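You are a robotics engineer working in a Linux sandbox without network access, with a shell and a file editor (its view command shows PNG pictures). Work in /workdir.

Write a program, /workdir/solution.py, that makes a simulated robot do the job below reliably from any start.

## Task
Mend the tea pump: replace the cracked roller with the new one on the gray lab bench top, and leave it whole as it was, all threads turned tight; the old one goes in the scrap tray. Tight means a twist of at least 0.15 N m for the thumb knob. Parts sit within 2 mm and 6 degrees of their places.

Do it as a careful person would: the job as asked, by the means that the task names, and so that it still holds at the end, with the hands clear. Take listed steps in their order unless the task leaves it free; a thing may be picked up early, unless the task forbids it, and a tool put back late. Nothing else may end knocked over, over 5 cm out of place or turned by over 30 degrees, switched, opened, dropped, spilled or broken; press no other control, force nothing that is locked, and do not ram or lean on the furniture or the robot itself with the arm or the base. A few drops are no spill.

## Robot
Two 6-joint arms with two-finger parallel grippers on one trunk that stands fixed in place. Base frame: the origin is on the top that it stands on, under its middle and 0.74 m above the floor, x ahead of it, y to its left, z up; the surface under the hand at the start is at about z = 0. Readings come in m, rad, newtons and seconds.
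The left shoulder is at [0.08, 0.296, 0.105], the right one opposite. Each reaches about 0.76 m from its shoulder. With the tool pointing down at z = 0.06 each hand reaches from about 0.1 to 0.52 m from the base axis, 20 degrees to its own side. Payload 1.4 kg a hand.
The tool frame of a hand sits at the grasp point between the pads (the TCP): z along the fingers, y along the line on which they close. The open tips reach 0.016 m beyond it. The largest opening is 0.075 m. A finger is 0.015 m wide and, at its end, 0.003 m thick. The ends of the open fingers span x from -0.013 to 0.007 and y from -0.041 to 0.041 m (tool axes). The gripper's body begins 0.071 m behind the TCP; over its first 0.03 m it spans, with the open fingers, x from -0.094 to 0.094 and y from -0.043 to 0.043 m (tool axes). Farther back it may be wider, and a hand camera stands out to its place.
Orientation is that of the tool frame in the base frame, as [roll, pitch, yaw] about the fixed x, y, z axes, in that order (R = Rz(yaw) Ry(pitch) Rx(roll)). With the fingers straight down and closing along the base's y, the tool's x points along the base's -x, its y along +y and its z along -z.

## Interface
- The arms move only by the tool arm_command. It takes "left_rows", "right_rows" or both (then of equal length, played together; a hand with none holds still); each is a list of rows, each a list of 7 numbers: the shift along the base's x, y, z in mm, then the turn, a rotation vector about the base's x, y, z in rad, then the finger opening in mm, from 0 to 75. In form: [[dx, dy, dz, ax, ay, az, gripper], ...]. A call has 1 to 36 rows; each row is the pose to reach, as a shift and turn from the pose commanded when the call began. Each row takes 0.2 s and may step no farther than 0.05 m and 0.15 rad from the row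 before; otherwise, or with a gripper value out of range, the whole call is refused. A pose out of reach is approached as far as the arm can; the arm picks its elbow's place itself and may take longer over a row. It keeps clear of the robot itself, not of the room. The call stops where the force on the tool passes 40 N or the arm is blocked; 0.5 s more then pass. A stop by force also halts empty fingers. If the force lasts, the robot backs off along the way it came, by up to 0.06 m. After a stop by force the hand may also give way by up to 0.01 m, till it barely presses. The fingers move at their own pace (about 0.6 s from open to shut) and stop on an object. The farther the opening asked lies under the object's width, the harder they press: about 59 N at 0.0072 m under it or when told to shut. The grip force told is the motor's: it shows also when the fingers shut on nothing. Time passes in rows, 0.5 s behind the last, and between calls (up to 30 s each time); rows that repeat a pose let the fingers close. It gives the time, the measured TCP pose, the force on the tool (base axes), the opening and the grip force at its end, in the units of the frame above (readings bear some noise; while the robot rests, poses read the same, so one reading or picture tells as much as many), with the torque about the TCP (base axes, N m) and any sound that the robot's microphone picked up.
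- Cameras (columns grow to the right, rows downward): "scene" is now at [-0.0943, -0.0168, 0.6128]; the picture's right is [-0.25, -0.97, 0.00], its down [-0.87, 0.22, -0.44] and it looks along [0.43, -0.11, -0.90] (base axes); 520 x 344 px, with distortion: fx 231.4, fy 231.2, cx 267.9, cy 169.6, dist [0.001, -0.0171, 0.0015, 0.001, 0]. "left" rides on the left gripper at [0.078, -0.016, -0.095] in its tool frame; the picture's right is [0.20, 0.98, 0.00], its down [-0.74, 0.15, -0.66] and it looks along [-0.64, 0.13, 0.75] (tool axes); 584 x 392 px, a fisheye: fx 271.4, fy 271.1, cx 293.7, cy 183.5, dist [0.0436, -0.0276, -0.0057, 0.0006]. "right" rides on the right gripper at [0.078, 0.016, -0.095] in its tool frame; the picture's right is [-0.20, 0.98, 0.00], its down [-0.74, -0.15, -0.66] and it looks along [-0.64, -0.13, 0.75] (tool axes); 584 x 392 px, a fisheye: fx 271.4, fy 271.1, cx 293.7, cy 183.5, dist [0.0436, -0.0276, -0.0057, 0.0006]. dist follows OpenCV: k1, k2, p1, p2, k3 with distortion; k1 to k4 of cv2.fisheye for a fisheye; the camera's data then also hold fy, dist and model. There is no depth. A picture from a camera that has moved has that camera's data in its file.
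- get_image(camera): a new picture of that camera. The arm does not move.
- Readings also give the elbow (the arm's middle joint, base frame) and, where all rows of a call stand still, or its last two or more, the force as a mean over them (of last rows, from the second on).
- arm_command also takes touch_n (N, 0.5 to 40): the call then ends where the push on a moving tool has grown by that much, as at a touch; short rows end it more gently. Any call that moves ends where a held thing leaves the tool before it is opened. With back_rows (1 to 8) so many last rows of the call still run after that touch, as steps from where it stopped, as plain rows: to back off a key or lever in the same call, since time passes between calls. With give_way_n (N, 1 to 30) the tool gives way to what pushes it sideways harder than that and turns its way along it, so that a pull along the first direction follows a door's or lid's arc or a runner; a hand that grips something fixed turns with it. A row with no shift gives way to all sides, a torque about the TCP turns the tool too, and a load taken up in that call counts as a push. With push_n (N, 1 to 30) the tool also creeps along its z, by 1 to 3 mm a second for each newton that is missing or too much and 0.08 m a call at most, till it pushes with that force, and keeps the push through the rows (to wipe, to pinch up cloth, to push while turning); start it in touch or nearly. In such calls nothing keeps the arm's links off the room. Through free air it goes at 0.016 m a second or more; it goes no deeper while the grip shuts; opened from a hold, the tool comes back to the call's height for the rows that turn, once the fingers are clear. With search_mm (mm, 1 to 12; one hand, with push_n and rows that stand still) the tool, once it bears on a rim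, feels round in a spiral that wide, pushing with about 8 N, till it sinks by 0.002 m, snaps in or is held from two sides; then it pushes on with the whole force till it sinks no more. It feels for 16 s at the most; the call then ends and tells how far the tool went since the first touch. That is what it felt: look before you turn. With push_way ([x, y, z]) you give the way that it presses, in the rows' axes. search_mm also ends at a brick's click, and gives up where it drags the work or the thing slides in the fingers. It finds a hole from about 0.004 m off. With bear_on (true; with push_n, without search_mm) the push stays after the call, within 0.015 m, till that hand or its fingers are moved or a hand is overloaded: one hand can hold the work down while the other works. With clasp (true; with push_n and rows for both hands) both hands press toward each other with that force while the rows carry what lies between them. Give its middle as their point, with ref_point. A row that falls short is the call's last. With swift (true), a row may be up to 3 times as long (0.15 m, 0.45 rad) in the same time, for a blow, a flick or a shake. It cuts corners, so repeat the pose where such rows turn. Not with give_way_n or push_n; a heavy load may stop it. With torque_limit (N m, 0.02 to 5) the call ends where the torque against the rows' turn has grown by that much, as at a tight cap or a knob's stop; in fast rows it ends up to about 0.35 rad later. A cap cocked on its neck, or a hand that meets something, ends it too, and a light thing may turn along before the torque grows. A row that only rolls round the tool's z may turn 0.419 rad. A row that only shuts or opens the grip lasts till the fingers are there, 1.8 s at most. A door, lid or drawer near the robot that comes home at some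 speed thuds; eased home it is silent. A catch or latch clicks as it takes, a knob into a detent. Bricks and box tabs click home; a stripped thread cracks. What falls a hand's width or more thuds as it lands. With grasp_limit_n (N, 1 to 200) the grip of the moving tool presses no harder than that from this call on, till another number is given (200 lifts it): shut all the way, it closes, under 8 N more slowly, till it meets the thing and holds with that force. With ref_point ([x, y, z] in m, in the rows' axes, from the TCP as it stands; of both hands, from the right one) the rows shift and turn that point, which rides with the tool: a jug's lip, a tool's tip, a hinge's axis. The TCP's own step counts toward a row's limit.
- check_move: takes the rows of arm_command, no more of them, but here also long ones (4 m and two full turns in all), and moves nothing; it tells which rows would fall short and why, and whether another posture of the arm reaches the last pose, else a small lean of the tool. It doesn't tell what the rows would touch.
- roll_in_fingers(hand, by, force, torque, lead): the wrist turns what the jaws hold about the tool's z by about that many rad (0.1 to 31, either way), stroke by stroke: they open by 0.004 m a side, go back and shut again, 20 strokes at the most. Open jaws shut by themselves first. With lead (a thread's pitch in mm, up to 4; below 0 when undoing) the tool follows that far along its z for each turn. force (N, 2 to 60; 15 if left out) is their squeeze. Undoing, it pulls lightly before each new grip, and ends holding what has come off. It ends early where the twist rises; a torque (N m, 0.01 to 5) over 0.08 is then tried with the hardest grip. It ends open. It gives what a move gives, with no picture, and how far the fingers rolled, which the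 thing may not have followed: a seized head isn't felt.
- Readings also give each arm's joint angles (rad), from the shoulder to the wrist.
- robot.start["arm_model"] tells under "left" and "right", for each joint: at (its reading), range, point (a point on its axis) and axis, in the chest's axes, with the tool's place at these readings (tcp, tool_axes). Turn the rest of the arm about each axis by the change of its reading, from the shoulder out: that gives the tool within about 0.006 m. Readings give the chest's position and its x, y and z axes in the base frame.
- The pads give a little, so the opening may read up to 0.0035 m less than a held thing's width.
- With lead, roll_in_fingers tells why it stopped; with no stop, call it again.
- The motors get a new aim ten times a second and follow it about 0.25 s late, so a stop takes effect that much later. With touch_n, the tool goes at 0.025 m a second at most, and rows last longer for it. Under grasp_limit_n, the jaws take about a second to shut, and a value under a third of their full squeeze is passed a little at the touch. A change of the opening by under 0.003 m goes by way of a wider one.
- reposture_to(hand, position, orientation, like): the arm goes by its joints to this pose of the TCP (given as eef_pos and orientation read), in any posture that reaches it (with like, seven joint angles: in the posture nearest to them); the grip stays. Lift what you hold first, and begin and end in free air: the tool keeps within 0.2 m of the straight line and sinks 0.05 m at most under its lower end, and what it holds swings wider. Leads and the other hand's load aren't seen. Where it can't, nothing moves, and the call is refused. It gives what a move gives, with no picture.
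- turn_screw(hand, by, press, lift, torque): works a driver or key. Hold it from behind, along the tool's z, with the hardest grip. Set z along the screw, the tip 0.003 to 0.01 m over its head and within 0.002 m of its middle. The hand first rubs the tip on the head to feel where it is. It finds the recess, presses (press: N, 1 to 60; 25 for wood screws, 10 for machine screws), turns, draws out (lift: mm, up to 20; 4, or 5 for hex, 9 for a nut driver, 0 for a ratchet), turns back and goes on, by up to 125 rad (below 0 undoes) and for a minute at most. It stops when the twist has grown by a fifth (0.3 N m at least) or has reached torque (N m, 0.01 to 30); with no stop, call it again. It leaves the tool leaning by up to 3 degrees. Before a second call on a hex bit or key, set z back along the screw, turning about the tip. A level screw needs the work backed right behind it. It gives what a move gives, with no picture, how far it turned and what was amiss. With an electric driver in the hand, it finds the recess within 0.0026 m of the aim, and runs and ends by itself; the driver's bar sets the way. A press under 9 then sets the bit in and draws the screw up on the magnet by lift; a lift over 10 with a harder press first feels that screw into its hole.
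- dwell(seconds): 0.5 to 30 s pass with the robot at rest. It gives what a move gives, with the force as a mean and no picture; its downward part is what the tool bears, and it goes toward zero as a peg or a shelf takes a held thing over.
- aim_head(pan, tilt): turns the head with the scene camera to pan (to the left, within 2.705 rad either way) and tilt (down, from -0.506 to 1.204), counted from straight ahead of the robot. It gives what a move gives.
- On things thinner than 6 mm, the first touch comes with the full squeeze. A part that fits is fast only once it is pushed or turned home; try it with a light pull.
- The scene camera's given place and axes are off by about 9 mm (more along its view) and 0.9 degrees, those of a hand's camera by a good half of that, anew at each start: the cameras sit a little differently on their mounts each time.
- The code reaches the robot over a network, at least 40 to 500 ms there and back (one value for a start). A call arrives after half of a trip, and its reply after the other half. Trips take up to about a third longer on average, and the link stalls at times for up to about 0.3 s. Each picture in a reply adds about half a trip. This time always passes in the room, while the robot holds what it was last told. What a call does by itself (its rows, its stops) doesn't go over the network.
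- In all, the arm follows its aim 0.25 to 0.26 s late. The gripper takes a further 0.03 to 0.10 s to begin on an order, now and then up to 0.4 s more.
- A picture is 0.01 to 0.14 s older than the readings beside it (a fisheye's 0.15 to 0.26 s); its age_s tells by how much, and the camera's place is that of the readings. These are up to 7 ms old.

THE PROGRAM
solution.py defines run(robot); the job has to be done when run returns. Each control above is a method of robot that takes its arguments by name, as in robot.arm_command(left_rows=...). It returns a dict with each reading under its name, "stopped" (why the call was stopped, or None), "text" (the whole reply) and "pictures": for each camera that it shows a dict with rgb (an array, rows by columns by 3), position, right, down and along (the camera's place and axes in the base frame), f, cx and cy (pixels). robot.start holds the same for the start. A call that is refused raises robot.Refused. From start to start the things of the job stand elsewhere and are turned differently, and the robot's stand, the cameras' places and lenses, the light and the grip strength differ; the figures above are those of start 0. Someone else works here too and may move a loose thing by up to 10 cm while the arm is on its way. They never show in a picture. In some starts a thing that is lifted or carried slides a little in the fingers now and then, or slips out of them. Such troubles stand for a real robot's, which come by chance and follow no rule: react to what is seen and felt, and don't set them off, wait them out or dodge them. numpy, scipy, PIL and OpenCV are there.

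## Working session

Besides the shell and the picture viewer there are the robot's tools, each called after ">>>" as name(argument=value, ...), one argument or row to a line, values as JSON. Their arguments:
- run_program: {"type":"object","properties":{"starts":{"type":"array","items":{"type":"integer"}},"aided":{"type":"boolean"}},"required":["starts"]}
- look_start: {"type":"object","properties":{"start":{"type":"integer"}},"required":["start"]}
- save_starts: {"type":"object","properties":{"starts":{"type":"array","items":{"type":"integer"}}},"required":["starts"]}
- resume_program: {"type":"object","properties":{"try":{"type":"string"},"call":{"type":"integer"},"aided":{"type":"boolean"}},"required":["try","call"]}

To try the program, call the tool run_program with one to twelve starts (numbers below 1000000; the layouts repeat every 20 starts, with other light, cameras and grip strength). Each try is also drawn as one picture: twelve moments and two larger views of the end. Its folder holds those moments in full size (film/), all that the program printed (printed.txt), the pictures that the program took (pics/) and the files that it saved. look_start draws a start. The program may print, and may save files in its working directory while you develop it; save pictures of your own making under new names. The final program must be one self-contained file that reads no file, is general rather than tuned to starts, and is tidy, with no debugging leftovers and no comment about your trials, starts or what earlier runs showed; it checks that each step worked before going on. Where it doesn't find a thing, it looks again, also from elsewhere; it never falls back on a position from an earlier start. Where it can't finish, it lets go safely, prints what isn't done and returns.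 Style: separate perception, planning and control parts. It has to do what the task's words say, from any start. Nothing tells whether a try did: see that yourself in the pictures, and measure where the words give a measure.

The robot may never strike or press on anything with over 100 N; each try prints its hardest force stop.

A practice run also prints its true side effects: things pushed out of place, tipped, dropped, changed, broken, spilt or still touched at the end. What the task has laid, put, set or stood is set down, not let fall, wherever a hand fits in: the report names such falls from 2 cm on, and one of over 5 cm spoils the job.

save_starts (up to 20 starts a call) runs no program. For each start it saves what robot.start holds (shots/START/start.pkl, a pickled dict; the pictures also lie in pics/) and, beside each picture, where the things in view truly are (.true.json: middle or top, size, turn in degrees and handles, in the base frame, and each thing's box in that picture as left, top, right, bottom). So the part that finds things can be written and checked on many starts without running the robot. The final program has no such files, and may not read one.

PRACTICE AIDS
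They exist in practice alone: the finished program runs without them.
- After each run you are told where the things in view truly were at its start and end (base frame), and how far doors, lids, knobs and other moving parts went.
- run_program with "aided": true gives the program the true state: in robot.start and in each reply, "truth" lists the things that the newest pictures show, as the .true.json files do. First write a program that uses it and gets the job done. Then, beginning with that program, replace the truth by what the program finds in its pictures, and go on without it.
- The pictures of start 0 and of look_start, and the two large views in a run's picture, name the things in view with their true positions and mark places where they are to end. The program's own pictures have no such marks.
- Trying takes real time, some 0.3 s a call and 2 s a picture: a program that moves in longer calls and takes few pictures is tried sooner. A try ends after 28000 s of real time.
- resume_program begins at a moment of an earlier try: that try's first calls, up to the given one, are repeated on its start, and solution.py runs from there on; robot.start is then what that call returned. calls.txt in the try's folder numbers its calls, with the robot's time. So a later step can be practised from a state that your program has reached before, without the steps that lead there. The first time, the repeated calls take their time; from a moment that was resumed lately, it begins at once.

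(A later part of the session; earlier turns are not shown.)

```bash
cd /workdir && sed -n 330,760p solution.py
```

```text
    @property
    def height(self):
        return self.solids[0].top

    @property
    def gape(self):
        """The opening with which the fingers pass round it. There is less room where it has fallen onto the pump."""
        cramped = self.middle()[2] > 40 and not self.on_post()
        return self.width + (6 if cramped else 12)

    def middle(self):
        return apply(self.pose, self.height / 2 * UP)

    def levels(self):
        """The heights of its corners."""
        return np.concatenate([apply(self.pose, solid.corners())[:, 2] for solid in self.bulk()])

    def tumbled(self):
        return bool(self.tumbles) and tilt_of(self.pose) > QUARTER / 2

    def askew(self):
        return tilt_of(self.pose) > 8 * DEG and not self.tumbled()

    def on_side(self):
        return self.tumbled() and tilt_of(self.pose) < 1.5 * QUARTER

    def span(self, tool):
        """Its size between the fingers of a tool."""
        return self.height if abs(tool[:3, 1] @ self.pose[:3, 2]) > 0.7 else self.width

    def on_post(self):
        return self.seat is not None and apart(self.pose, self.seat) < 2.5 and tilt_of(self.pose) < 15 * DEG

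    def seated(self):
        return self.on_post() and abs(self.pose[2, 3] - self.seat[2, 3]) < 2

    def seen_at(self, pose):
        """Takes on a pose or, of those that look the same, the one nearest to its last."""
        yaw = 0.0 if self.pose is None else yaw_of(inverse(pose) @ self.pose)
        self.pose = pose @ upright(0, 0, 0, yaw - (wrap(yaw, self.period) if self.period else 0))

    def put_on(self, foot, turned):
        """The pose in which, turned like that, it touches a level face and has its middle over the foot."""
        part = self.at(turned)
        return shifted(turned, np.subtract(foot, (*part.middle()[:2], part.levels().min())))

    def seated_at(self, spot, height):
        return replace(self, pose=upright(*spot, height), seat=upright(*spot, height))


STUDS = [(0.0, 56.0), (0.0, -56.0)]
PINS = [(19 * np.cos(angle), 19 * np.sin(angle)) for angle in (np.pi, np.pi / 3, -np.pi / 3)]
SHAFT = (0.0, 0.0)
STUD_TIP, SHAFT_TIP, PIN_TIP = 125.0, 116.5, 97.5
ROLLER_SEAT, DISC_SEAT, COLLAR_SEAT, BRIDGE_SEAT, KNOB_SEAT = 65.0, 89.0, 97.0, 108.0, 116.0
THREAD_LENGTH, THREAD_PITCH = 5.0, 0.8
TRAY_FLOOR = 4.0

PUMP = Body([
    Box("blue", (-45.6, -67.75, 52.4), (61.9, 67.75, 60), bevel=1.25),
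    Box("blue", (52.4, -43.9, 54), (62, 43.9, 82), bevel=0.4),
    Box("wood", (-59.6, -84.7, 0), (74.7, 84.7, 12.1), bevel=1.2),
    Box("wood", (-38, -65, 10), (54, 65, 52), traced=False),
    Cylinder("blue", 43, 58, 73.5, traced=False),
    Circle("wood", 35.25, 75.15, bevel=-0.5, arc=(QUARTER, 3 * QUARTER), count=60),
    *[Cylinder("steel", 7, 58, BRIDGE_SEAT, stud, traced=False) for stud in STUDS],
    *[Cylinder("steel", 2.5, 58, STUD_TIP, stud, traced=False) for stud in STUDS],
    *[Cylinder("steel", 2.5, 58, PIN_TIP, pin, traced=False) for pin in PINS],
    Cylinder("steel", 3, 58, SHAFT_TIP, traced=False),
], np.eye(4), "pump", 2 * np.pi)

TRAY = Part([Box("yellow", (-40, -55, 0), (40, 55, 25), bevel=2.0)], None, "scrap tray", np.pi)
TRAY_SHELL = Body([Box("yellow", (-40, -55, 0), (40, 55, TRAY_FLOOR)),
                   *[Box("yellow", (x - 2, -55, 0), (x + 2, 55, 25)) for x in (-38, 38)],
                   *[Box("yellow", (-40, y - 2, 0), (40, y + 2, 25)) for y in (-53, 53)]])

MAST = Body([Cylinder("mast", 50, 0, 45), Cylinder("mast", 38, 45, 100), Cylinder("mast", 22, 100, 600)])
PEDESTAL = Body([Cylinder("arm", 56, 0, 150)])
RESTING_ARM = Body([Box("arm", (-95, -48, -300), (250, 48, 200))])  # with the room under it, in tool axes

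KNOB = Part([Cylinder("black", 11.93, 3.9, 14, bevel=1.0), Cylinder("black", 7, 0, 4, traced=False),
             Circle("bore", 2.6, 14), Circle("bore", 2.6, 0)],
            None, "thumb knob", 0.0, 24, 7.0, (STUD_TIP,), (QUARTER, np.pi), threaded=True)
BRIDGE = Part([Box("metal", (-16, -68, 0), (16, 68, 8), bevel=0.3),
               *[Circle("hole", 3.85, 8, spot) for spot in (SHAFT, *STUDS)]],
              None, "bridge", np.pi, 32, 5.0, (STUD_TIP, SHAFT_TIP))
COLLAR = Part([Cylinder("red", 11, 0, 10.5, bevel=0.5), Circle("hole", 3.4, 10.5)],
              None, "shaft collar", 0.0, 22, 6.0, (SHAFT_TIP,), (QUARTER,), snaps=True)
DISC = Part([Cylinder("yellow", 27, 0, 8, bevel=0.2), Circle("hole", 3.5, 8),
             *[Circle("hole", 3.1, 8, pin) for pin in PINS]],
            None, "rotor disc", 2 * np.pi / 3, 54, 5.3, (SHAFT_TIP, PIN_TIP))
ROLLER = Part([Cylinder("white", 9, 0, 24, bevel=0.5), Circle("hole", 3.1, 24, count=26)],
              None, "new roller", 0.0, 18, 18.5, (PIN_TIP,), (QUARTER,))
CRACKED = replace(ROLLER, solids=[Cylinder("brown", 9, 0, 24, bevel=0.5), *ROLLER.holes()], name="cracked roller")

FINGER_CORNERS = np.array([(-50.26, 2.2, -35.0), (-6.94, -0.25, 13.67), (5.62, 0.4, 16.11),
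                           (6.2, 2.79, 14.63), (6.27, 7.51, -12.38), (6.15, 23.53, -50.69)])
FINGER_PIECES = [
    np.vstack([FINGER_CORNERS[1:5], [(6.2, 0, -12.4), (-30, 1, -12.4), (-30, 7.5, -12.4)]]),
    np.vstack([FINGER_CORNERS[[0, 4, 5]], [(6.2, 0, -12.4), (-30, 1, -12.4), (6, 0, -72), (6, 26, -72), (6, 27, -55),
                                           (-80, 2, -70)]]),
]
PALM = np.array([(x, y, z) for x, z in ((8, -66), (8, -100)) for y in np.linspace(-60, 60, 7)])
TIP_REACH = 15.5
SHUT, WIDE_OPEN = 0.0, 75.0
PINCH = np.array([0.0, 0.0, TIP_REACH - 4])
ROLL_AXIS = np.array([-44.0, 0.0, 0.0])
WRIST_SKIN = np.array([*itertools.product(np.linspace(-95, 30, 6), (-32, 0, 32), (-136, -200, -265)),
                       *itertools.product(np.linspace(50, 250, 11), (-32, 32), (-240,))])


def on_finger(points, sign, opening):
    """Points of one finger, in tool axes."""
    return (np.asarray(points, float) + (0, opening / 2, 0)) * (1, sign, 1)


def finger_outline(opening):
    ridges = []
    for sign in (-1, 1):
        corners, inside = on_finger(FINGER_CORNERS, sign, opening), on_finger((-3, 3, -20), sign, opening)
        for start, end, count in zip(corners, corners[1:], (24, 5, 1, 12, 20)):
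            ridges.append(Ridge("black", start, end, inside, count))
    return ridges


@functools.lru_cache
def hand_skin(opening):
    """Points all over the fingers, the gripper's body and its camera, in tool axes."""
    finger = []
    for depth in (*np.arange(TIP_REACH, -20, -3.0), *np.arange(-24, -70, -8.0)):
        back = -7 - 0.89 * (TIP_REACH - depth)
        thickness = np.interp(depth, (-70, -50.7, -12.4, TIP_REACH), (27, 23.5, 7.5, 2.8))
        finger += [(x, y, depth) for x in np.linspace(back, 6.2, 3 - int(back / 4)) for y in (0, thickness)]
    body = itertools.product(np.linspace(-94, 8, 9), np.linspace(-45, 45, 8), (-68, -100))
    camera = itertools.product(np.linspace(20, 96, 7), (-26, -9, 9, 26), (-86, -115))
    return np.vstack([on_finger(finger, -1, opening), on_finger(finger, 1, opening), list(body), list(camera)])


# ======================================================================================
# Perception: pictures and the fitting of outlines
# ======================================================================================

PROFILE_STEP = 0.5
TRIAL_TWISTS = np.vstack([np.zeros(6), np.random.default_rng(0).standard_normal((3000, 6))])


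def ramp(values, low, high):
    return np.clip((values - low) / (high - low), 0, 1)


def sample(image, pixels):
    columns, rows = pixels[..., 0].astype(np.float32), pixels[..., 1].astype(np.float32)
    image = image.astype(np.float32, copy=False)
    return cv2.remap(image, columns, rows, cv2.INTER_LINEAR, borderMode=cv2.BORDER_REPLICATE)


class View:
    """One picture with its lens, the camera's pose and how well each pixel matches each colour."""

    def __init__(self, picture):
        self.rgb = np.asarray(picture["rgb"], np.float32)
        self.focal = np.array([picture["f"], picture.get("fy", picture["f"])])
        self.centre = np.array([picture["cx"], picture["cy"]])
        self.fisheye = picture.get("model") == "fisheye"
        self.distortion = np.array(picture.get("dist", np.zeros(5)), float)
        axes = np.array([picture["right"], picture["down"], picture["along"]]).T
        self.pose = make_pose(np.array(picture["position"]) * 1000, turn_vector(axes))
        self.usable = np.zeros(self.rgb.shape[:2], np.uint8)
        self.usable[3:-3, 3:-3] = 1
        if self.fisheye:
            rows, columns = np.indices(self.usable.shape)
            self.usable[np.hypot(columns - self.centre[0], rows - self.centre[1]) > 1.04 * self.focal[0]] = 0
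        self._classify_colours()

    def _classify_colours(self):
        """Colours are judged against the gray bench, which takes out cast and exposure."""
        logs = np.log(cv2.GaussianBlur(self.rgb, (0, 0), 0.8) + 8)
        bright = logs[::3, ::3].reshape(-1, 3)
        bright = bright[bright.max(1) < np.log(255)]
        bright = bright[bright[:, 1] > np.percentile(bright[:, 1], 90) - 0.6]
        tints = bright - bright[:, 1:2]
        cast = np.median(tints, 0)
        for _ in range(3):
            gap = np.abs(tints - cast).max(1)
            gray = gap <= max(0.05, np.percentile(gap, 20))
            cast = np.median(tints[gray], 0)
        logs = logs - cast
        self.light = logs.mean(2) - np.median(bright[gray, 1])
        self.warmth, self.redness = logs[..., 0] - logs[..., 2], logs[..., 0] - logs[..., 1]
        self.colours = {
            "blue": ramp(-self.warmth, 0.15, 0.5),
            "wood": ramp(self.warmth, 0.12, 0.35),
            "yellow": ramp(self.warmth - 1.5 * self.redness, 0.4, 0.8),
            "red": ramp(self.redness - np.clip(self.warmth - self.redness, 0, 0.35), 0.18, 0.45),
            "black": ramp(-self.light, 0.0, 1.6) * ramp(np.abs(self.warmth), 0.45, 0.25),
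        }

    def gray(self):
        return ramp(np.abs(self.warmth), 0.3, 0.15) * ramp(np.abs(self.redness), 0.2, 0.1)

    def match(self, colour):
        """How well each pixel matches the top face of a thing of that colour."""
        if colour == "white":
            levels = np.clip(80 * self.light + 180, 0, 255).astype(np.uint8)
            return ramp(levels - cv2.medianBlur(levels, 61).astype(np.float32), 3, 16) * self.gray()
        if colour == "metal":  # a shade more violet than the bench, or white with glare
            violet = cv2.GaussianBlur(self.redness - self.warmth / 2, (0, 0), 1.5)
            return np.maximum(ramp(violet, 0.003, 0.012) * self.gray(), 0.5 * self.match("white"))
        if colour == "brown":
            return ramp(self.redness, 0.12, 0.22) * (1 - self.colours["yellow"]) * (1 - self.colours["red"])
        if colour == "black":
            return ramp(self.colours["black"], 0.27, 0.54)
        return self.colours[colour]

    def bare(self):
        """Which pixels look like the bare bench: gray, neither dark nor patterned."""
        rough = cv2.morphologyEx(self.light.astype(np.float32), cv2.MORPH_GRADIENT, np.ones((3, 3)))
        return (self.gray() > 0.9) & (rough < 0.11) & (np.abs(self.light + 0.2) < 0.5) & (self.usable > 0)

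    def project(self, points):
        """Pixels of world points."""
        local = apply(inverse(self.pose), points)
        if self.fisheye:
            radius = np.maximum(np.hypot(local[..., 0], local[..., 1]), 1e-9)
            flat = local[..., :2] * (self._fisheye_radius(np.arctan2(radius, local[..., 2])) / radius)[..., None]
        else:
            k1, k2, p1, p2, k3 = self.distortion
            x, y = np.moveaxis(np.clip(local[..., :2] / np.maximum(local[..., 2:], 1e-3), -1.4, 1.4), -1, 0)
            square = x * x + y * y
            gain = 1 + square * (k1 + square * (k2 + square * k3))
            flat = np.stack([x * gain + 2 * p1 * x * y + p2 * (square + 2 * x * x),
                             y * gain + 2 * p2 * x * y + p1 * (square + 2 * y * y)], -1)
        return flat * self.focal + self.centre

    def _fisheye_radius(self, angle):
        return angle * np.polyval(np.r_[self.distortion[3::-1], 1], np.minimum(angle, 1.3) ** 2)

    def sees(self, points):
        return sample(self.usable, self.project(np.atleast_2d(points))[None])[0] > 0.5

    def hide(self, points, margin):
        """Marks the convex hull of world points as hidden."""
        hull = cv2.convexHull(np.round(self.project(points)).astype(np.int32))
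        cv2.fillConvexPoly(self.usable, hull, 0)
        cv2.polylines(self.usable, [hull], True, 0, 2 * margin + 1)

    def moved(self, move):
        view = copy.copy(self)
        view.pose = move @ self.pose
        return view

    def without(self, bodies, margin=3):
        """The same view with these bodies masked out."""
        view = copy.copy(self)
        view.usable = self.usable.copy()
        for body in bodies:
            for solid in body.bulk():
                view.hide(apply(body.pose, solid.corners()), margin)
        return view

    def hide_hand(self, tool, opening):
        for sign, piece in itertools.product((-1, 1), FINGER_PIECES):
            self.hide(apply(tool, on_finger(piece, sign, opening)), 2)
        self.hide(apply(tool, PALM), 4)


@dataclass
class Edges:
    """The visible outline of a body: points in its own axes, and how they lie in the picture."""

    points: np.ndarray
    pixels: np.ndarray
    normals: np.ndarray
    colours: np.ndarray
    index: np.ndarray


@dataclass
class Fit:
    pose: np.ndarray
    covariance: np.ndarray
    matched: int = 0
    traced: int = 0
    holes: float = 0.0  # the matched share of the holes' outlines

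    @property
    def support(self):
        return self.matched / max(self.traced, 1)

    @property
    def evidence(self):
        return self.matched - 1.5 * (self.traced - self.matched)


def cast_rays(bodies, eye, rays):
    """How far each ray runs to each solid, and the solids' colours; the bench comes last."""
    hits = []
    for body in bodies:
        into = inverse(body.pose)
        hits += [solid.distance(apply(into, eye), rays @ into[:3, :3].T) for solid in body.solids]
    colours = [solid.colour for body in bodies for solid in body.solids]
    return np.array(hits + [np.full(len(rays), 1e5)]), np.array(colours + ["bench"])


def trace(view, body, others):
    """The outline points of a body that are in sight and border on another colour."""
    eye = apply(inverse(body.pose), view.pose[:3, 3])
    outlines = [(number, solid.outline(eye)) for number, solid in enumerate(body.solids) if solid.traced]
    points, tangents, outward = (np.concatenate([outline[k] for _, outline in outlines]) for k in range(3))
    owner = np.concatenate([np.full(len(outline[0]), number) for number, outline in outlines])
    depth = np.linalg.norm(points - eye, axis=1)
    keep = np.ones(len(points), bool)
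    for side in (-2.0, 0.0, 2.5):
        rays = unit(points + outward * (side * depth / view.focal[0])[:, None] - eye)
        hits, colours = cast_rays((body, *others), view.pose[:3, 3], rays @ body.pose[:3, :3].T)
        hits[owner, np.arange(len(points))] = np.inf
        keep &= hits.min(0) > depth - 1 - 1.5 * abs(side)
    behind = colours[hits.argmin(0)]
    keep &= (behind != colours[owner]) & (behind != "steel") & view.sees(apply(body.pose, points))
    pixels = view.project(apply(body.pose, points))
    along = unit(view.project(apply(body.pose, points + 0.1 * tangents)) - pixels)
    normals = np.c_[-along[:, 1], along[:, 0]]
    normals *= np.sign((normals * (view.project(apply(body.pose, points + 0.1 * outward)) - pixels)).sum(1))[:, None]
    return Edges(points[keep], pixels[keep], normals[keep], colours[owner][keep], np.nonzero(keep)[0])


def edge_profiles(view, edges, steps):
    """Across each outline point: the picture's gradient, and how much it looks like that edge."""
    pixels = edges.pixels[:, None] + steps[None, :, None] * edges.normals[:, None]
    along = edges.normals[:, None, ::-1] * (1, -1)
    rgb = sum(sample(view.rgb, pixels + side * along) for side in (-1, 0, 1)) / 3
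    slope = ndimage.gaussian_filter1d(rgb, 0.7 / PROFILE_STEP, axis=1, order=1) / PROFILE_STEP
    gradient = np.linalg.norm(slope, axis=2)
    score = gradient / (gradient + 3 + 0.06 * rgb.mean(2))
    for colour in set(edges.colours) & set(view.colours):
        rows = edges.colours == colour
        match = sample(view.colours[colour], pixels[rows])
        fall = -ndimage.gaussian_filter1d(match, 1.5 / PROFILE_STEP, axis=1, order=1) / PROFILE_STEP
        score[rows] *= ramp(fall, 0.01, 0.1)
    return gradient, score * sample(view.usable, pixels)


def edge_jacobian(view, pose, edges):
    """Pixels that each outline point moves outward for a unit of each twist of the body."""
    columns = []
    for twist in np.diag([0.01] * 3 + [1e-4] * 3):
        moved = view.project(apply(twisted(pose, twist), edges.points))
        columns.append(((moved - edges.pixels) * edges.normals).sum(1) / twist.sum())
    return np.array(columns).T


def best_trial(score, jacobian, covariance, reach):
    """Of many twists drawn from the covariance, the one that puts most outline points on edges."""
    trials = TRIAL_TWISTS @ np.linalg.cholesky(covariance).T
    trials *= min(1.3, reach / 2.5 / np.std(trials[:200] @ jacobian.T))
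    smooth = ndimage.gaussian_filter1d(score, reach / 12 / PROFILE_STEP, axis=1)
    smooth[:, [0, -1]] = 0
    places = np.clip(np.round((trials @ jacobian.T + reach) / PROFILE_STEP).astype(int), 0, score.shape[1] - 1)
    return trials[smooth[np.arange(len(jacobian)), places].sum(1).argmax()]


def fit_outline(view, body, covariance, others=(), reaches=(12, 5, 4), start=None):
    """Moves a body, within the covariance of its twist, till its outline lies on the picture's edges."""
    prior = np.linalg.inv(covariance)
    result = Fit(body.pose if start is None else start, covariance)
    for reach in reaches:
        edges = trace(view, body.at(result.pose), others)
        if len(edges.points) < 8:
            return Fit(body.pose, covariance)
        steps = np.arange(-reach, reach + 0.01, PROFILE_STEP)
        gradient, score = edge_profiles(view, edges, steps)
        jacobian = edge_jacobian(view, result.pose, edges)
        twist = best_trial(score, jacobian, covariance, reach) if reach > 8 else np.zeros(6)
        left, middle, right = gradient[:, :-2], gradient[:, 1:-1], gradient[:, 2:]
        peaks = score[:, 1:-1] * ((middle >= right) & (middle > left))
        places = steps[1:-1] + PROFILE_STEP * np.clip(
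            0.5 * (left - right) / np.minimum(left - 2 * middle + right, -1e-6), -1, 1)
        rows, pull = np.arange(len(jacobian)), prior @ twist_between(result.pose, body.pose)
        for width in np.geomspace(reach / 4, max(reach / 12, 0.7), 6):
            gaps = (places - (jacobian @ twist)[:, None]) / width
            chosen = (peaks * np.exp(-gaps ** 2 / 4.5)).argmax(1)
            weights = peaks[rows, chosen] / (1 + gaps[rows, chosen] ** 2) ** 2
            information = (jacobian.T * weights) @ jacobian + prior
            twist = np.linalg.solve(information, (jacobian.T * weights) @ places[rows, chosen] + pull)
        matched, holes = weights > 0.15, edges.colours == "hole"
        result = Fit(twisted(result.pose, twist), np.linalg.inv(information), int(matched.sum()), len(rows),
                     matched[holes].sum() / max(holes.sum(), 1))
    return result


def match_colours(view, bodies, covariance, scales=(1.0, 0.35, 0.12)):
    """A rough search: the move of the bodies that best lays their colours on the picture's, and its score."""
    eye, move = view.pose[:3, 3], np.eye(4)
    for scale in scales:
        rays = unit(level_grid(move[:3, 3], 120, 7.0, 70).reshape(-1, 3) - eye)
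        hits, colours = cast_rays([body.at(move @ body.pose) for body in bodies], eye, rays)
        points, colours = apply(inverse(move), eye + rays * hits.min(0)[:, None]), colours[hits.argmin(0)]
        twists = scale * TRIAL_TWISTS[:1200] @ np.linalg.cholesky(covariance).T
        trials = np.array([twisted(move, twist) for twist in twists])
        scores = []
        for colour in (name for name in view.colours if (colours == name).sum() >= 6):
            moved = points[colours == colour] @ trials[:, :3, :3].transpose(0, 2, 1) + trials[:, None, :3, 3]
            scores.append(sample(view.match(colour) * view.usable, view.project(moved)).mean(1))
        scores = np.mean(scores, axis=0)
        move = trials[scores.argmax()]
    return move, scores.max()


# ======================================================================================
# Perception: finding things on the bench
# ======================================================================================

CELL = 2.0
FLAT = spread(4, 4, 1.2, 0.3 * DEG, 0.3 * DEG, 7 * DEG)
ASKEW = spread(4, 4, 5, 10 * DEG, 10 * DEG, 7 * DEG)
ON_POST = spread(0.4, 0.4, 2, DEG, DEG, 2 * DEG)
FAINT_EVIDENCE, CLEAR_EVIDENCE = 10, 35


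def likely_poses(view, body, centre, radius, count):
    """Upright poses near a place at which the top face has its colour and its holes, the best first."""
    face = body.solids[0]
    cells = level_grid(centre, radius + 60, CELL, centre[2] + face.top)
    pixels = view.project(cells)
    seen = sample(view.usable, pixels)
    match, light = sample(view.match(face.colour), pixels) * seen, sample(view.light, pixels)
    ring = np.abs(np.linalg.norm(level_grid((0, 0), 6, CELL), axis=2) - 6) < 0.5
    pits = ramp(cv2.erode(light, ring.astype(np.uint8)) - light, 0, 0.2) * seen
    pits = cv2.GaussianBlur(cv2.dilate(pits, np.ones((3, 3))), (0, 0), 0.6)
```

```bash
cd /workdir && sed -n 760,1200p solution.py
```

```text
    yaws = np.arange(0, max(body.period, DEG), (3 if body.holes() else 10) * DEG)
    best, best_yaw = np.zeros(seen.shape), np.zeros(seen.shape)
    for yaw in yaws:
        outside = face.beside(apply(upright(0, 0, 0, -yaw), level_grid((0, 0), 110, CELL)))
        inner, outer = outside < -1, (outside > 3) & (outside < 11)
        score = cv2.filter2D(match, -1, inner / inner.sum() - outer / outer.sum())
        offsets = [apply(upright(0, 0, 0, yaw), (*hole.centre, 0))[1::-1] / CELL for hole in body.holes()]
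        if offsets:
            score += 0.7 * np.min([ndimage.shift(pits, -np.round(offset), order=0) for offset in offsets], axis=0)
        best, best_yaw = np.maximum(best, score), np.where(score > best, yaw, best_yaw)

    best[np.linalg.norm(cells[..., :2] - np.asarray(centre)[:2], axis=2) > radius] = 0
    poses = []
    while len(poses) < count and best.max() > 0.15:
        peak = np.unravel_index(best.argmax(), best.shape)
        poses.append(upright(*cells[peak][:2], centre[2], best_yaw[peak]))
        best[np.linalg.norm(cells - cells[peak], axis=2) < 20] = 0
    return poses


def refine(view, part, others, freedom):
    """Fits a part that is about where it is thought to be. The freedom is that of its middle, in the world's axes."""
    covariance = carried(freedom, shifted(part.pose, -part.middle()))
    reaches = (20, 10, 4, 3) if freedom is ASKEW and part.period else (10, 4, 3)
    fit = fit_outline(view, part, covariance, others, reaches)
    if part.period and isinstance(part.solids[0], Cylinder) and fit.support > 0.4 and fit.holes < 0.6:
        turned = [part.at(fit.pose @ upright(0, 0, 0, yaw)) for yaw in np.linspace(-0.5, 0.5, 15) * part.period]
        trials = [fit_outline(view, guess, covariance, others, (6, 3)) for guess in turned]
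        fit = max(trials, key=lambda trial: trial.matched)
    return fit


def floor_under(points, bodies):
    """The height of the highest upward face at each point's place."""
    return np.max([np.where(solid.beside(apply(inverse(body.pose), points)) < 0, body.pose[2, 3] + solid.top, 0)
                   for body in bodies for solid in body.bulk()], axis=0)


def fit_resting(view, part, others):
    """Fits a part as resting flat on what is under it or, if it is adrift and that is clearly better, askew."""
    if part.askew():
        return refine(view, part, others, ASKEW)
    foot = (*part.middle()[:2], floor_under(part.middle(), others) if part.adrift else 0.0)
    flat = refine(view, part.at(part.put_on(foot, squared(part.pose))), others, FLAT)
    if not part.adrift or flat.support > 0.85:
        return flat
    askew = refine(view, part, others, ASKEW)
    return askew if askew.support > max(0.6, flat.support + 0.12) else flat


def colour_share(view, match, points, others):
    """How well those of some points that are in sight match a colour; 0 if too few are in sight."""
    eye = view.pose[:3, 3]
    hits, _ = cast_rays(others, eye, unit(points - eye))
    points = points[view.sees(points) & (hits.min(0) > np.linalg.norm(points - eye, axis=1))]
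    return sample(match, view.project(points)[None]).mean() if len(points) >= 8 else 0.0


def credible(view, part, fit, others):
    """Whether a fit is more than chance edges: it is above the bench, has the part's colour and shows its holes."""
    face, part = part.solids[0], part.at(fit.pose)
    if part.levels().min() < -3.5 or (fit.holes < 0.3 and not part.tumbles):
        return False
    spokes = apply(part.pose, face.corners()) - part.middle()
    points = np.vstack([part.middle() + share * spokes for share in (0.2, 0.4, 0.6, 0.8)])
    match = view.gray() if face.colour in ("white", "metal") else view.match(face.colour)
    return colour_share(view, match, points, others) > 0.75


def convincing(fit, part):
    """A part that may lie anyhow takes more evidence than one that stands on the bench."""
    return fit is not None and (fit.evidence > CLEAR_EVIDENCE or not part.adrift)


def likeliest(fits):
    return max((fit for fit in fits if fit is not None), key=lambda fit: fit.evidence, default=None)


def resting_poses(view, part, glimpse, others):
    """All the poses in which a part may rest to appear in a view where it was glimpsed."""
    if not part.adrift:
        return [glimpse]
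    eye = view.pose[:3, 3] - part.height * UP
    ray = glimpse[:3, 3] - eye
    feet = eye + np.outer(np.arange(0, STUD_TIP, 0.5) - eye[2], ray / ray[2])
    turns = [glimpse] + [attitude(yaw, tilt) for tilt in part.tumbles
                         for yaw in np.arange(12 if tilt == QUARTER else 1) * 30 * DEG]
    poses = [part.put_on(foot, turned) for foot in feet[np.abs(floor_under(feet, others) - feet[:, 2]) < 0.25]
             for turned in turns]
    if part.tumbles:
        return poses
    slants = [(0, 0, 0, *(30 * DEG * heading(yaw))) for yaw in np.arange(8) * 45 * DEG]
    return poses + [twisted(pose, slant) for pose in poses for slant in slants]


def find_pump(view, bodies):
    """The pose of the robot's base in the world, from a view that is placed in the base frame; or None."""
    for guess in likely_poses(view, PUMP, (280, 0, 0), 330, 15):
        base = make_pose(-guess[:3, 3])
        for _ in range(2):
            move, score = match_colours(view.moved(base), bodies, spread(14, 14, 0.1, 1e-4, 1e-4, 15 * DEG))
            base = inverse(move) @ base
        if score > 0.72:
            fit = fit_outline(view.moved(base), PUMP, spread(3, 3, 0.1, 1e-4, 1e-4, 3 * DEG), bodies[1:], (4, 3))
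            return inverse(fit.pose) @ base
    return None


def sight_pump(view, covariance, others):
    """Fits the pump in a hand's view, first by its colours if it may lie far from where it is expected."""
    if np.trace(covariance[3:, 3:]) < DEG ** 2:
        return fit_outline(view, PUMP, covariance, others, (10, 5, 4))
    start, _ = match_colours(view, [PUMP, *others], covariance)
    return fit_outline(view, PUMP, covariance, others, (20, 10, 5, 4), start)


def brownness(view, roller, others):
    """How much of what is in sight of a roller's top is brown."""
    points = apply(roller.pose, [6 * heading(angle) + roller.height * UP for angle in np.arange(24) * 15 * DEG])
    return colour_share(view, view.match("wood"), points, others)


class Workplace:
    """What is known of the bench: where the things of the job are, and where else it is bare."""

    CELL, RADIUS = 4.0, 560.0

    def __init__(self):
        self.knobs = [KNOB.seated_at(stud, KNOB_SEAT) for stud in STUDS]
        self.bridge = BRIDGE.seated_at(SHAFT, BRIDGE_SEAT)
        self.collar = COLLAR.seated_at(SHAFT, COLLAR_SEAT)
        self.disc = DISC.seated_at(SHAFT, DISC_SEAT)
        self.rollers = [ROLLER.seated_at(pin, ROLLER_SEAT) for pin in PINS]
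        self.cracked_roller, self.new_roller, self.tray = replace(CRACKED), replace(ROLLER), replace(TRAY)
        self.cells = level_grid((0, 0), self.RADIUS, self.CELL)
        self.bare = np.zeros(self.cells.shape[:2], bool)
        self.known = np.zeros_like(self.bare)
        self.depth = self.clutter = np.zeros(self.bare.shape)  # how far inside other things, and how high these may be

    def bodies(self, *left_out):
        every = (PUMP, *self.knobs, self.bridge, self.collar, self.disc, *self.rollers, self.new_roller, self.tray)
        return [TRAY_SHELL.at(body.pose) if body is self.tray else body
                for body in every if body.pose is not None and body not in left_out]

    def mark_cracked(self, roller):
        self.rollers[self.rollers.index(roller)] = self.cracked_roller
        self.cracked_roller.pose = self.cracked_roller.seat = self.new_roller.seat = roller.seat

    def in_tray(self, part):
        x, y, z = part.middle()
        return z < self.tray.height and self.tray.clearance((x, y, self.tray.middle()[2])) < -6

    def glimpses(self, view, part, centre, radius):
        """Places round a centre where a view shows something like a part, and where no other thing was before."""
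        others, face = self.bodies(part), part.solids[0]
        if part.adrift:
            others = [body for body in others if isinstance(body, Part) and body.solids[0].colour == face.colour]
        poses = likely_poses(view.without(others, 1), part, centre, radius, 12)
        half_width = -face.beside(np.zeros(3))
        return [pose for pose in poses if self.look_up(self.depth, pose[:3, 3]) < half_width + 10][:5]

    def search(self, view, part, centre, radius):
        """The best fit of a part that a view shows within some way of a place, or None."""
        others, glimpses, fits = self.bodies(part), self.glimpses(view, part, (*centre[:2], 0), radius), []
        if part.adrift and np.linalg.norm(centre[:2]) < radius:
            glimpses += self.glimpses(view, part, (0, 0, DISC_SEAT), 90)
            fits = [refine(view, part.at(raised(part.seat, lift)), others, ON_POST)
                    for lift in np.arange(0, part.tips[0] - part.seat[2, 3] + 3, 4.5)]
        fits += [fit_resting(view, part.at(pose), others)
                 for glimpse in glimpses for pose in resting_poses(view, part, glimpse, others)]
        return likeliest(fit for fit in fits if fit.evidence > FAINT_EVIDENCE
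                         and (not part.adrift or credible(view, part, fit, others)))

    def follow(self, view, part):
        """The pose of a part that may have been moved since it was last seen; None if it is seen to be gone."""
        fit = fit_resting(view, part, self.bodies(part))
        elsewhere = None if fit.support > 0.75 else self.search(view, part, part.middle(), 130)
        if convincing(elsewhere, part):
            fit = likeliest((fit, elsewhere))
        return fit.pose if fit.support > 0.45 or not fit.traced else None

    def map_bench(self, view):
        """Adds the bare bench in a view. Unknown things are taken to be tall if they are large."""
        pixels = view.project(self.cells)
        brush = np.linalg.norm(level_grid((0, 0), 14, self.CELL), axis=2) < 14
        patches = ndimage.binary_opening(sample(view.bare(), pixels) > 0.5, brush)
        self.bare |= ndimage.binary_propagation(self.distance_to(~patches) > 40, mask=patches)
        self.known |= sample(view.usable - view.without(self.bodies(), 5).usable, pixels) > 0.5
        self.depth = self.distance_to(self.bare | self.known)
        large = self.distance_to(self.depth > 45) < 65
        self.clutter = np.minimum(np.where(large, 175 + 1.2 * self.depth, 3 * self.depth), 250) * ~self.known

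    def block_under(self, part):
        self.bare &= part.clearance(self.cells + part.middle()[2] * UP) > 10

    def burial(self, points):
        """How deep the deepest of some points comes into the clutter, with a margin."""
        return (self.look_up(self.clutter, points) + 25 - np.maximum(points[:, 2], 25)).clip(0, 200).max()

    def intrusion(self, points):
        """How far some points would push the clutter aside."""
        return self.look_up(self.depth, points[points[:, 2] < self.look_up(self.clutter, points)]).max(initial=0)

    def margin(self, points):
        """How far points are from the rim of the map. What is beyond it is not known, and may be a wall."""
        return self.RADIUS - np.abs(points[..., :2]).max(-1)

    def distance_to(self, cells):
        return self.CELL * ndimage.distance_transform_edt(~cells)

    def look_up(self, grid, points):
        indices = np.round((points[..., :2] + self.RADIUS) / self.CELL).astype(int).clip(0, len(grid) - 1)
        return grid[indices[..., 1], indices[..., 0]]

    def room(self, *left_out):
        """For each cell, the distance to the nearest thing on the bench."""
        room = self.distance_to(~self.bare)
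        return np.min([room] + [body.clearance(self.cells + 4 * UP) for body in self.bodies(*left_out)], axis=0)


# ======================================================================================
# Perception: where a hand truly is
# ======================================================================================

JOINTS = [0, 1, 3, 4, 5, 6]


def tool_down(position, yaw):
    """A tool pose with the fingers straight down and the hand's camera looking toward the yaw."""
    return upright(*position, yaw) @ np.diag([-1.0, 1.0, -1.0, 1.0])


def pinching(point, yaw, lean=0.0):
    """The tool pose that has a point between the fingertips, leaning about the line on which they close."""
    return tool_down(point + 5 * abs(np.sin(lean)) * UP, yaw) @ make_pose(turn=(0, -lean, 0)) @ make_pose(-PINCH)


class ArmModel:
    """An arm's kinematics, with a Kalman filter for the errors of its readings.

    The errors are: a twist of the whole arm about the pump (6) and about its own foot (6), the
    zeros of the joints (6), the sag of two wrist joints (2) and a twist of the tool (6).
    """

    PRIOR = spread(*[15, 12, 1, 0.1 * DEG, 0.1 * DEG, 2 * DEG], *[4] * 3, *[DEG] * 3, *[1.2 * DEG] * 3,
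                   *[2.2 * DEG] * 3, 0.01 * DEG, 0.01 * DEG, *[0.5] * 3, *[0.25 * DEG] * 3)
    PLAY = spread(*[0.5] * 3, *[0.15 * DEG] * 3)

    def __init__(self, description, chest, base):
        self.zero = np.array(description["at"])[JOINTS]
        self.low, self.high = (np.array(description["range"])[JOINTS] + (0.03, -0.03)).T
        self.points = np.array(description["point"])[JOINTS] * 1000 + chest
        self.axes = unit(np.array(description["axis"], float)[JOINTS])
        self.tool_at_zero = make_pose(np.array(description["tcp"]) * 1000 + chest,
                                      turn_vector(np.array(description["tool_axes"]).T))
        self.base = base
        self.errors, self.covariance = np.zeros(len(self.PRIOR)), self.PRIOR

    def chain(self, joints):
        """The tool's pose in the base frame, and a point and the axis of each joint."""
        link, points, axes = np.eye(4), [], []
        for point, axis, angle in zip(self.points, self.axes, joints - self.zero):
            step = make_pose(point, axis * angle)
            step[:3, 3] -= step[:3, :3] @ point
            link = link @ step
            points.append(link[:3, :3] @ point + link[:3, 3])
            axes.append(link[:3, :3] @ axis)
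        return link @ self.tool_at_zero, np.array(points), np.array(axes)

    def read_pose(self, joints):
        return self.chain(joints)[0]

    def true_pose(self, joints, errors=None):
        errors = self.errors if errors is None else errors
        tool, points, axes = self.chain(joints)
        lever = apply(tool, (-40, 0, -100)) - points[3:5]
        angles = joints + errors[12:18]
        angles[3:5] += errors[18:20] * (lever[:, 0] * axes[3:5, 1] - lever[:, 1] * axes[3:5, 0])
        foot = twisted(make_pose(self.points[0]), errors[6:12]) @ make_pose(-self.points[0])
        return twisted(twisted(np.eye(4), errors[:6]) @ self.base @ foot @ self.read_pose(angles), errors[20:])

    def _approach(self, forward, frame, goal, joints, margin):
        """Damped Newton steps toward a pose. At a joint's limit the place is kept and the tool leans."""
        weights = np.array([1.0] * 3 + [12.0] * 3)
        low, high = self.low + margin, self.high - margin
        joints = np.clip(joints, low, high)
        for _ in range(25):
            pose = forward(joints)
            shift, turn = goal[:3, 3] - pose[:3, 3], turn_vector(goal[:3, :3] @ pose[:3, :3].T)
            miss = np.r_[frame.T @ shift, frame.T @ turn] * weights
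            tool, points, axes = self.chain(joints)
            jacobian = np.c_[np.cross(axes, tool[:3, 3] - points), axes].T * weights[:, None]
            damping = (1e-3 + 0.02 * miss @ miss) * np.eye(6)
            for _ in range(3):
                step = np.linalg.solve(jacobian.T @ jacobian + damping, jacobian.T @ miss)
                blocked = np.where(step > 0, joints >= high, joints <= low) & (step != 0)
                if not blocked.any():
                    break
                jacobian[:, blocked] = 0
            joints = np.clip(joints + step / max(1, np.abs(step).max() / 0.4), low, high)
            if np.abs(step).max() < 3e-4:
                break
        return joints

    def joints_of_reading(self, pose, rough_joints):
        return self._approach(self.read_pose, np.eye(3), pose, rough_joints, -1.0)

    def trunk(self):
        """The pose of the robot's base, as far as this arm has learnt it."""
        return twisted(np.eye(4), self.errors[:6]) @ self.base

    def foot(self):
        return apply(self.trunk(), self.points[0])

    def bearing(self, position):
        """The direction in which the arm reaches out to a place."""
        offset = np.asarray(position)[:2] - self.foot()[:2]
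        return np.arctan2(offset[1], offset[0])

    def roll(self, tool):
        """How far the wrist is rolled at a tool pose."""
        return wrap(yaw_of(tool) + np.pi - self.bearing(apply(tool, ROLL_AXIS - 130 * UP)))

    def solve(self, goal):
        """Joint readings at which the tool truly is at the goal, or as near as it gets."""
        roll = self.roll(goal)
        swing = wrap(yaw_of(goal) + np.pi - roll - yaw_of(self.base))
        guess = np.array([swing * np.sign(self.axes[0, 2]), 0.3, 1.6, 1.24, np.pi / 2, roll * np.sign(self.axes[5, 2])])
        return self._approach(self.true_pose, self.base[:3, :3], goal, guess, 0.06 * ramp(goal[2, 3], 145, 175))

    def elbow(self, tool):
        """Where the elbow is at a tool pose. It swings out behind the arm's foot as the hand is drawn in."""
        return apply(self.trunk(), self.chain(self.solve(tool))[1][2])

    def skin(self, tool, opening):
        """Points all over the hand, the wrist and the forearm, in tool axes."""
        return np.vstack([hand_skin(opening), apply(upright(*ROLL_AXIS, self.roll(tool)), WRIST_SKIN)])

    def leeway(self, goal):
        """How far the joints stay from their limits at a pose; negative if it is out of reach."""
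        joints = self.solve(goal)
        miss = twist_between(goal, self.true_pose(joints))
        return np.minimum(joints - self.low, self.high - joints).min() - np.linalg.norm(miss * ([0.02] * 3 + [1] * 3))

    def _sensitivity(self, joints, errors):
        """How the world seems to move, seen from the hand, with each error."""
        pose = self.true_pose(joints, errors)
        steps = np.sqrt(np.diag(self.PRIOR)) * 1e-3
        return np.array([twist_between(np.eye(4), pose @ inverse(self.true_pose(joints, errors + step)))
                         for step in np.diag(steps)]).T / steps

    def uncertainty(self, joints, play=1.0):
        sensitivity = self._sensitivity(joints, self.errors)
        at_tool = sensitivity[:, -6:]
        return sensitivity @ self.covariance @ sensitivity.T + play ** 2 * at_tool @ self.PLAY @ at_tool.T

    def learn(self, joints, tool, noise):
        """Takes in a sighting of the tool's true pose."""
        errors = self.errors
        for _ in range(3):
            sensitivity = self._sensitivity(joints, errors)
            at_tool = sensitivity[:, -6:]
            total = sensitivity @ self.covariance @ sensitivity.T + at_tool @ self.PLAY @ at_tool.T + noise
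            gain = self.covariance @ sensitivity.T @ np.linalg.inv(total)
            surprise = twist_between(np.eye(4), self.true_pose(joints, errors) @ inverse(tool))
            errors = self.errors + gain @ (surprise + sensitivity @ (errors - self.errors))
        self.errors, self.covariance = errors, self.covariance - gain @ total @ gain.T


# ======================================================================================
# Planning: which hand, how it is turned, which way it goes and where parts are laid down
# ======================================================================================

YAW_STEP = 15 * DEG
YAWS = YAW_STEP * np.arange(24)
LEANS = DEG * np.array([0, 8, 16, 24, -12, 32, -24, -31])
STEEP_LEANS = DEG * np.array([42, -38])  # from one to the other, the hand turns a tumbled part up
STROKE = 120 * DEG
CLEAR_HEIGHT = 142.0  # whatever is above this passes over the pump
MAST_BERTH, FOOT_BERTH = 160.0, 215.0  # this far from the mast and from its arm's foot, a hand may turn freely
ELBOW_BERTH = 55.0
TRAVEL_STEP, TURN_STEP = 30.0, 0.11  # mm and rad a row
NO_ROOM = 100.0  # the cost of a parking place that is not clear
CLOSE_SHAVE = 30.0  # the cost of a pose that does not keep the usual distance from things
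TRIED_BEFORE = 5.0  # the cost of a grasp like one that has come to nothing
TURNED_ROUND = 4.0  # the cost of fitting a part that is not round otherwise than it was


@dataclass
class Grasp:
    hand: object
    yaw: float  # of the tool, from the part's own x
    lean: float
    offset: tuple = (0, 0)  # from the usual place: along the fingers' width, and up

    def tool(self, part):
        by_the_ends = part.on_side() and abs(np.sin(self.yaw)) < 0.5
        along, up = self.offset
        level = part.height / 2 if by_the_ends else part.pinch
        point = apply(part.pose, along * heading(self.yaw) + level * UP) + up * UP
        turn = turn_vector(part.pose[:3, :3]) if part.askew() else yaw_of(squared(part.pose)) * UP
        return make_pose(point, turn) @ pinching(np.zeros(3), self.yaw, self.lean)

    def turned(self, angle):
        return replace(self, yaw=self.yaw + angle)


def fitting_poses(part, pose):
    """All poses in which a part serves as in this one, each with its cost."""
    return [(TURNED_ROUND if yaw and part.period else 0.0, swung(pose, yaw))
            for yaw in YAWS[::max(1, round(part.period / YAW_STEP))]]


def lift_needed(part):
    """How far a part goes straight up before it may swing."""
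    return max(5.0, part.tips[0] + 8 - part.pose[2, 3]) if part.on_post() else 35.0


class Planner:
    def __init__(self, workplace, hands):
        self.workplace, self.hands = workplace, hands
        self.failures = []  # tool poses at which a grasp has come to nothing

    def _gaps(self, hand, points, bodies=()):
        """How far each point of a hand is from some bodies, from the rest of the robot and from the unknown."""
        obstacles = [*bodies, MAST.at(hand.model.trunk()), PEDESTAL.at(upright(*hand.model.foot()[:2], 0))]
        obstacles += [RESTING_ARM.at(other.rest_pose()) for other in self.hands if other is not hand]
        return np.min([self.workplace.margin(points), *[body.clearance(points) for body in obstacles]], axis=0)

    def _risk(self, hand, tool):
        """A grade of how near to tall things a hand comes that is high up."""
        points = apply(tool, hand.model.skin(tool, WIDE_OPEN))
        return self.workplace.burial(points - 50 * UP) // 25 + 3 * (self._gaps(hand, points).min() < 5)

    def crossing(self, hand, start, end):
        """Poses by which a hand crosses over, turning as the wrist allows, drawn in as far as tall things demand."""
        model = hand.model
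        rolled = model.roll(end) - model.roll(start)
        turn = rolled + wrap(yaw_of(end) - yaw_of(start) - rolled)
```

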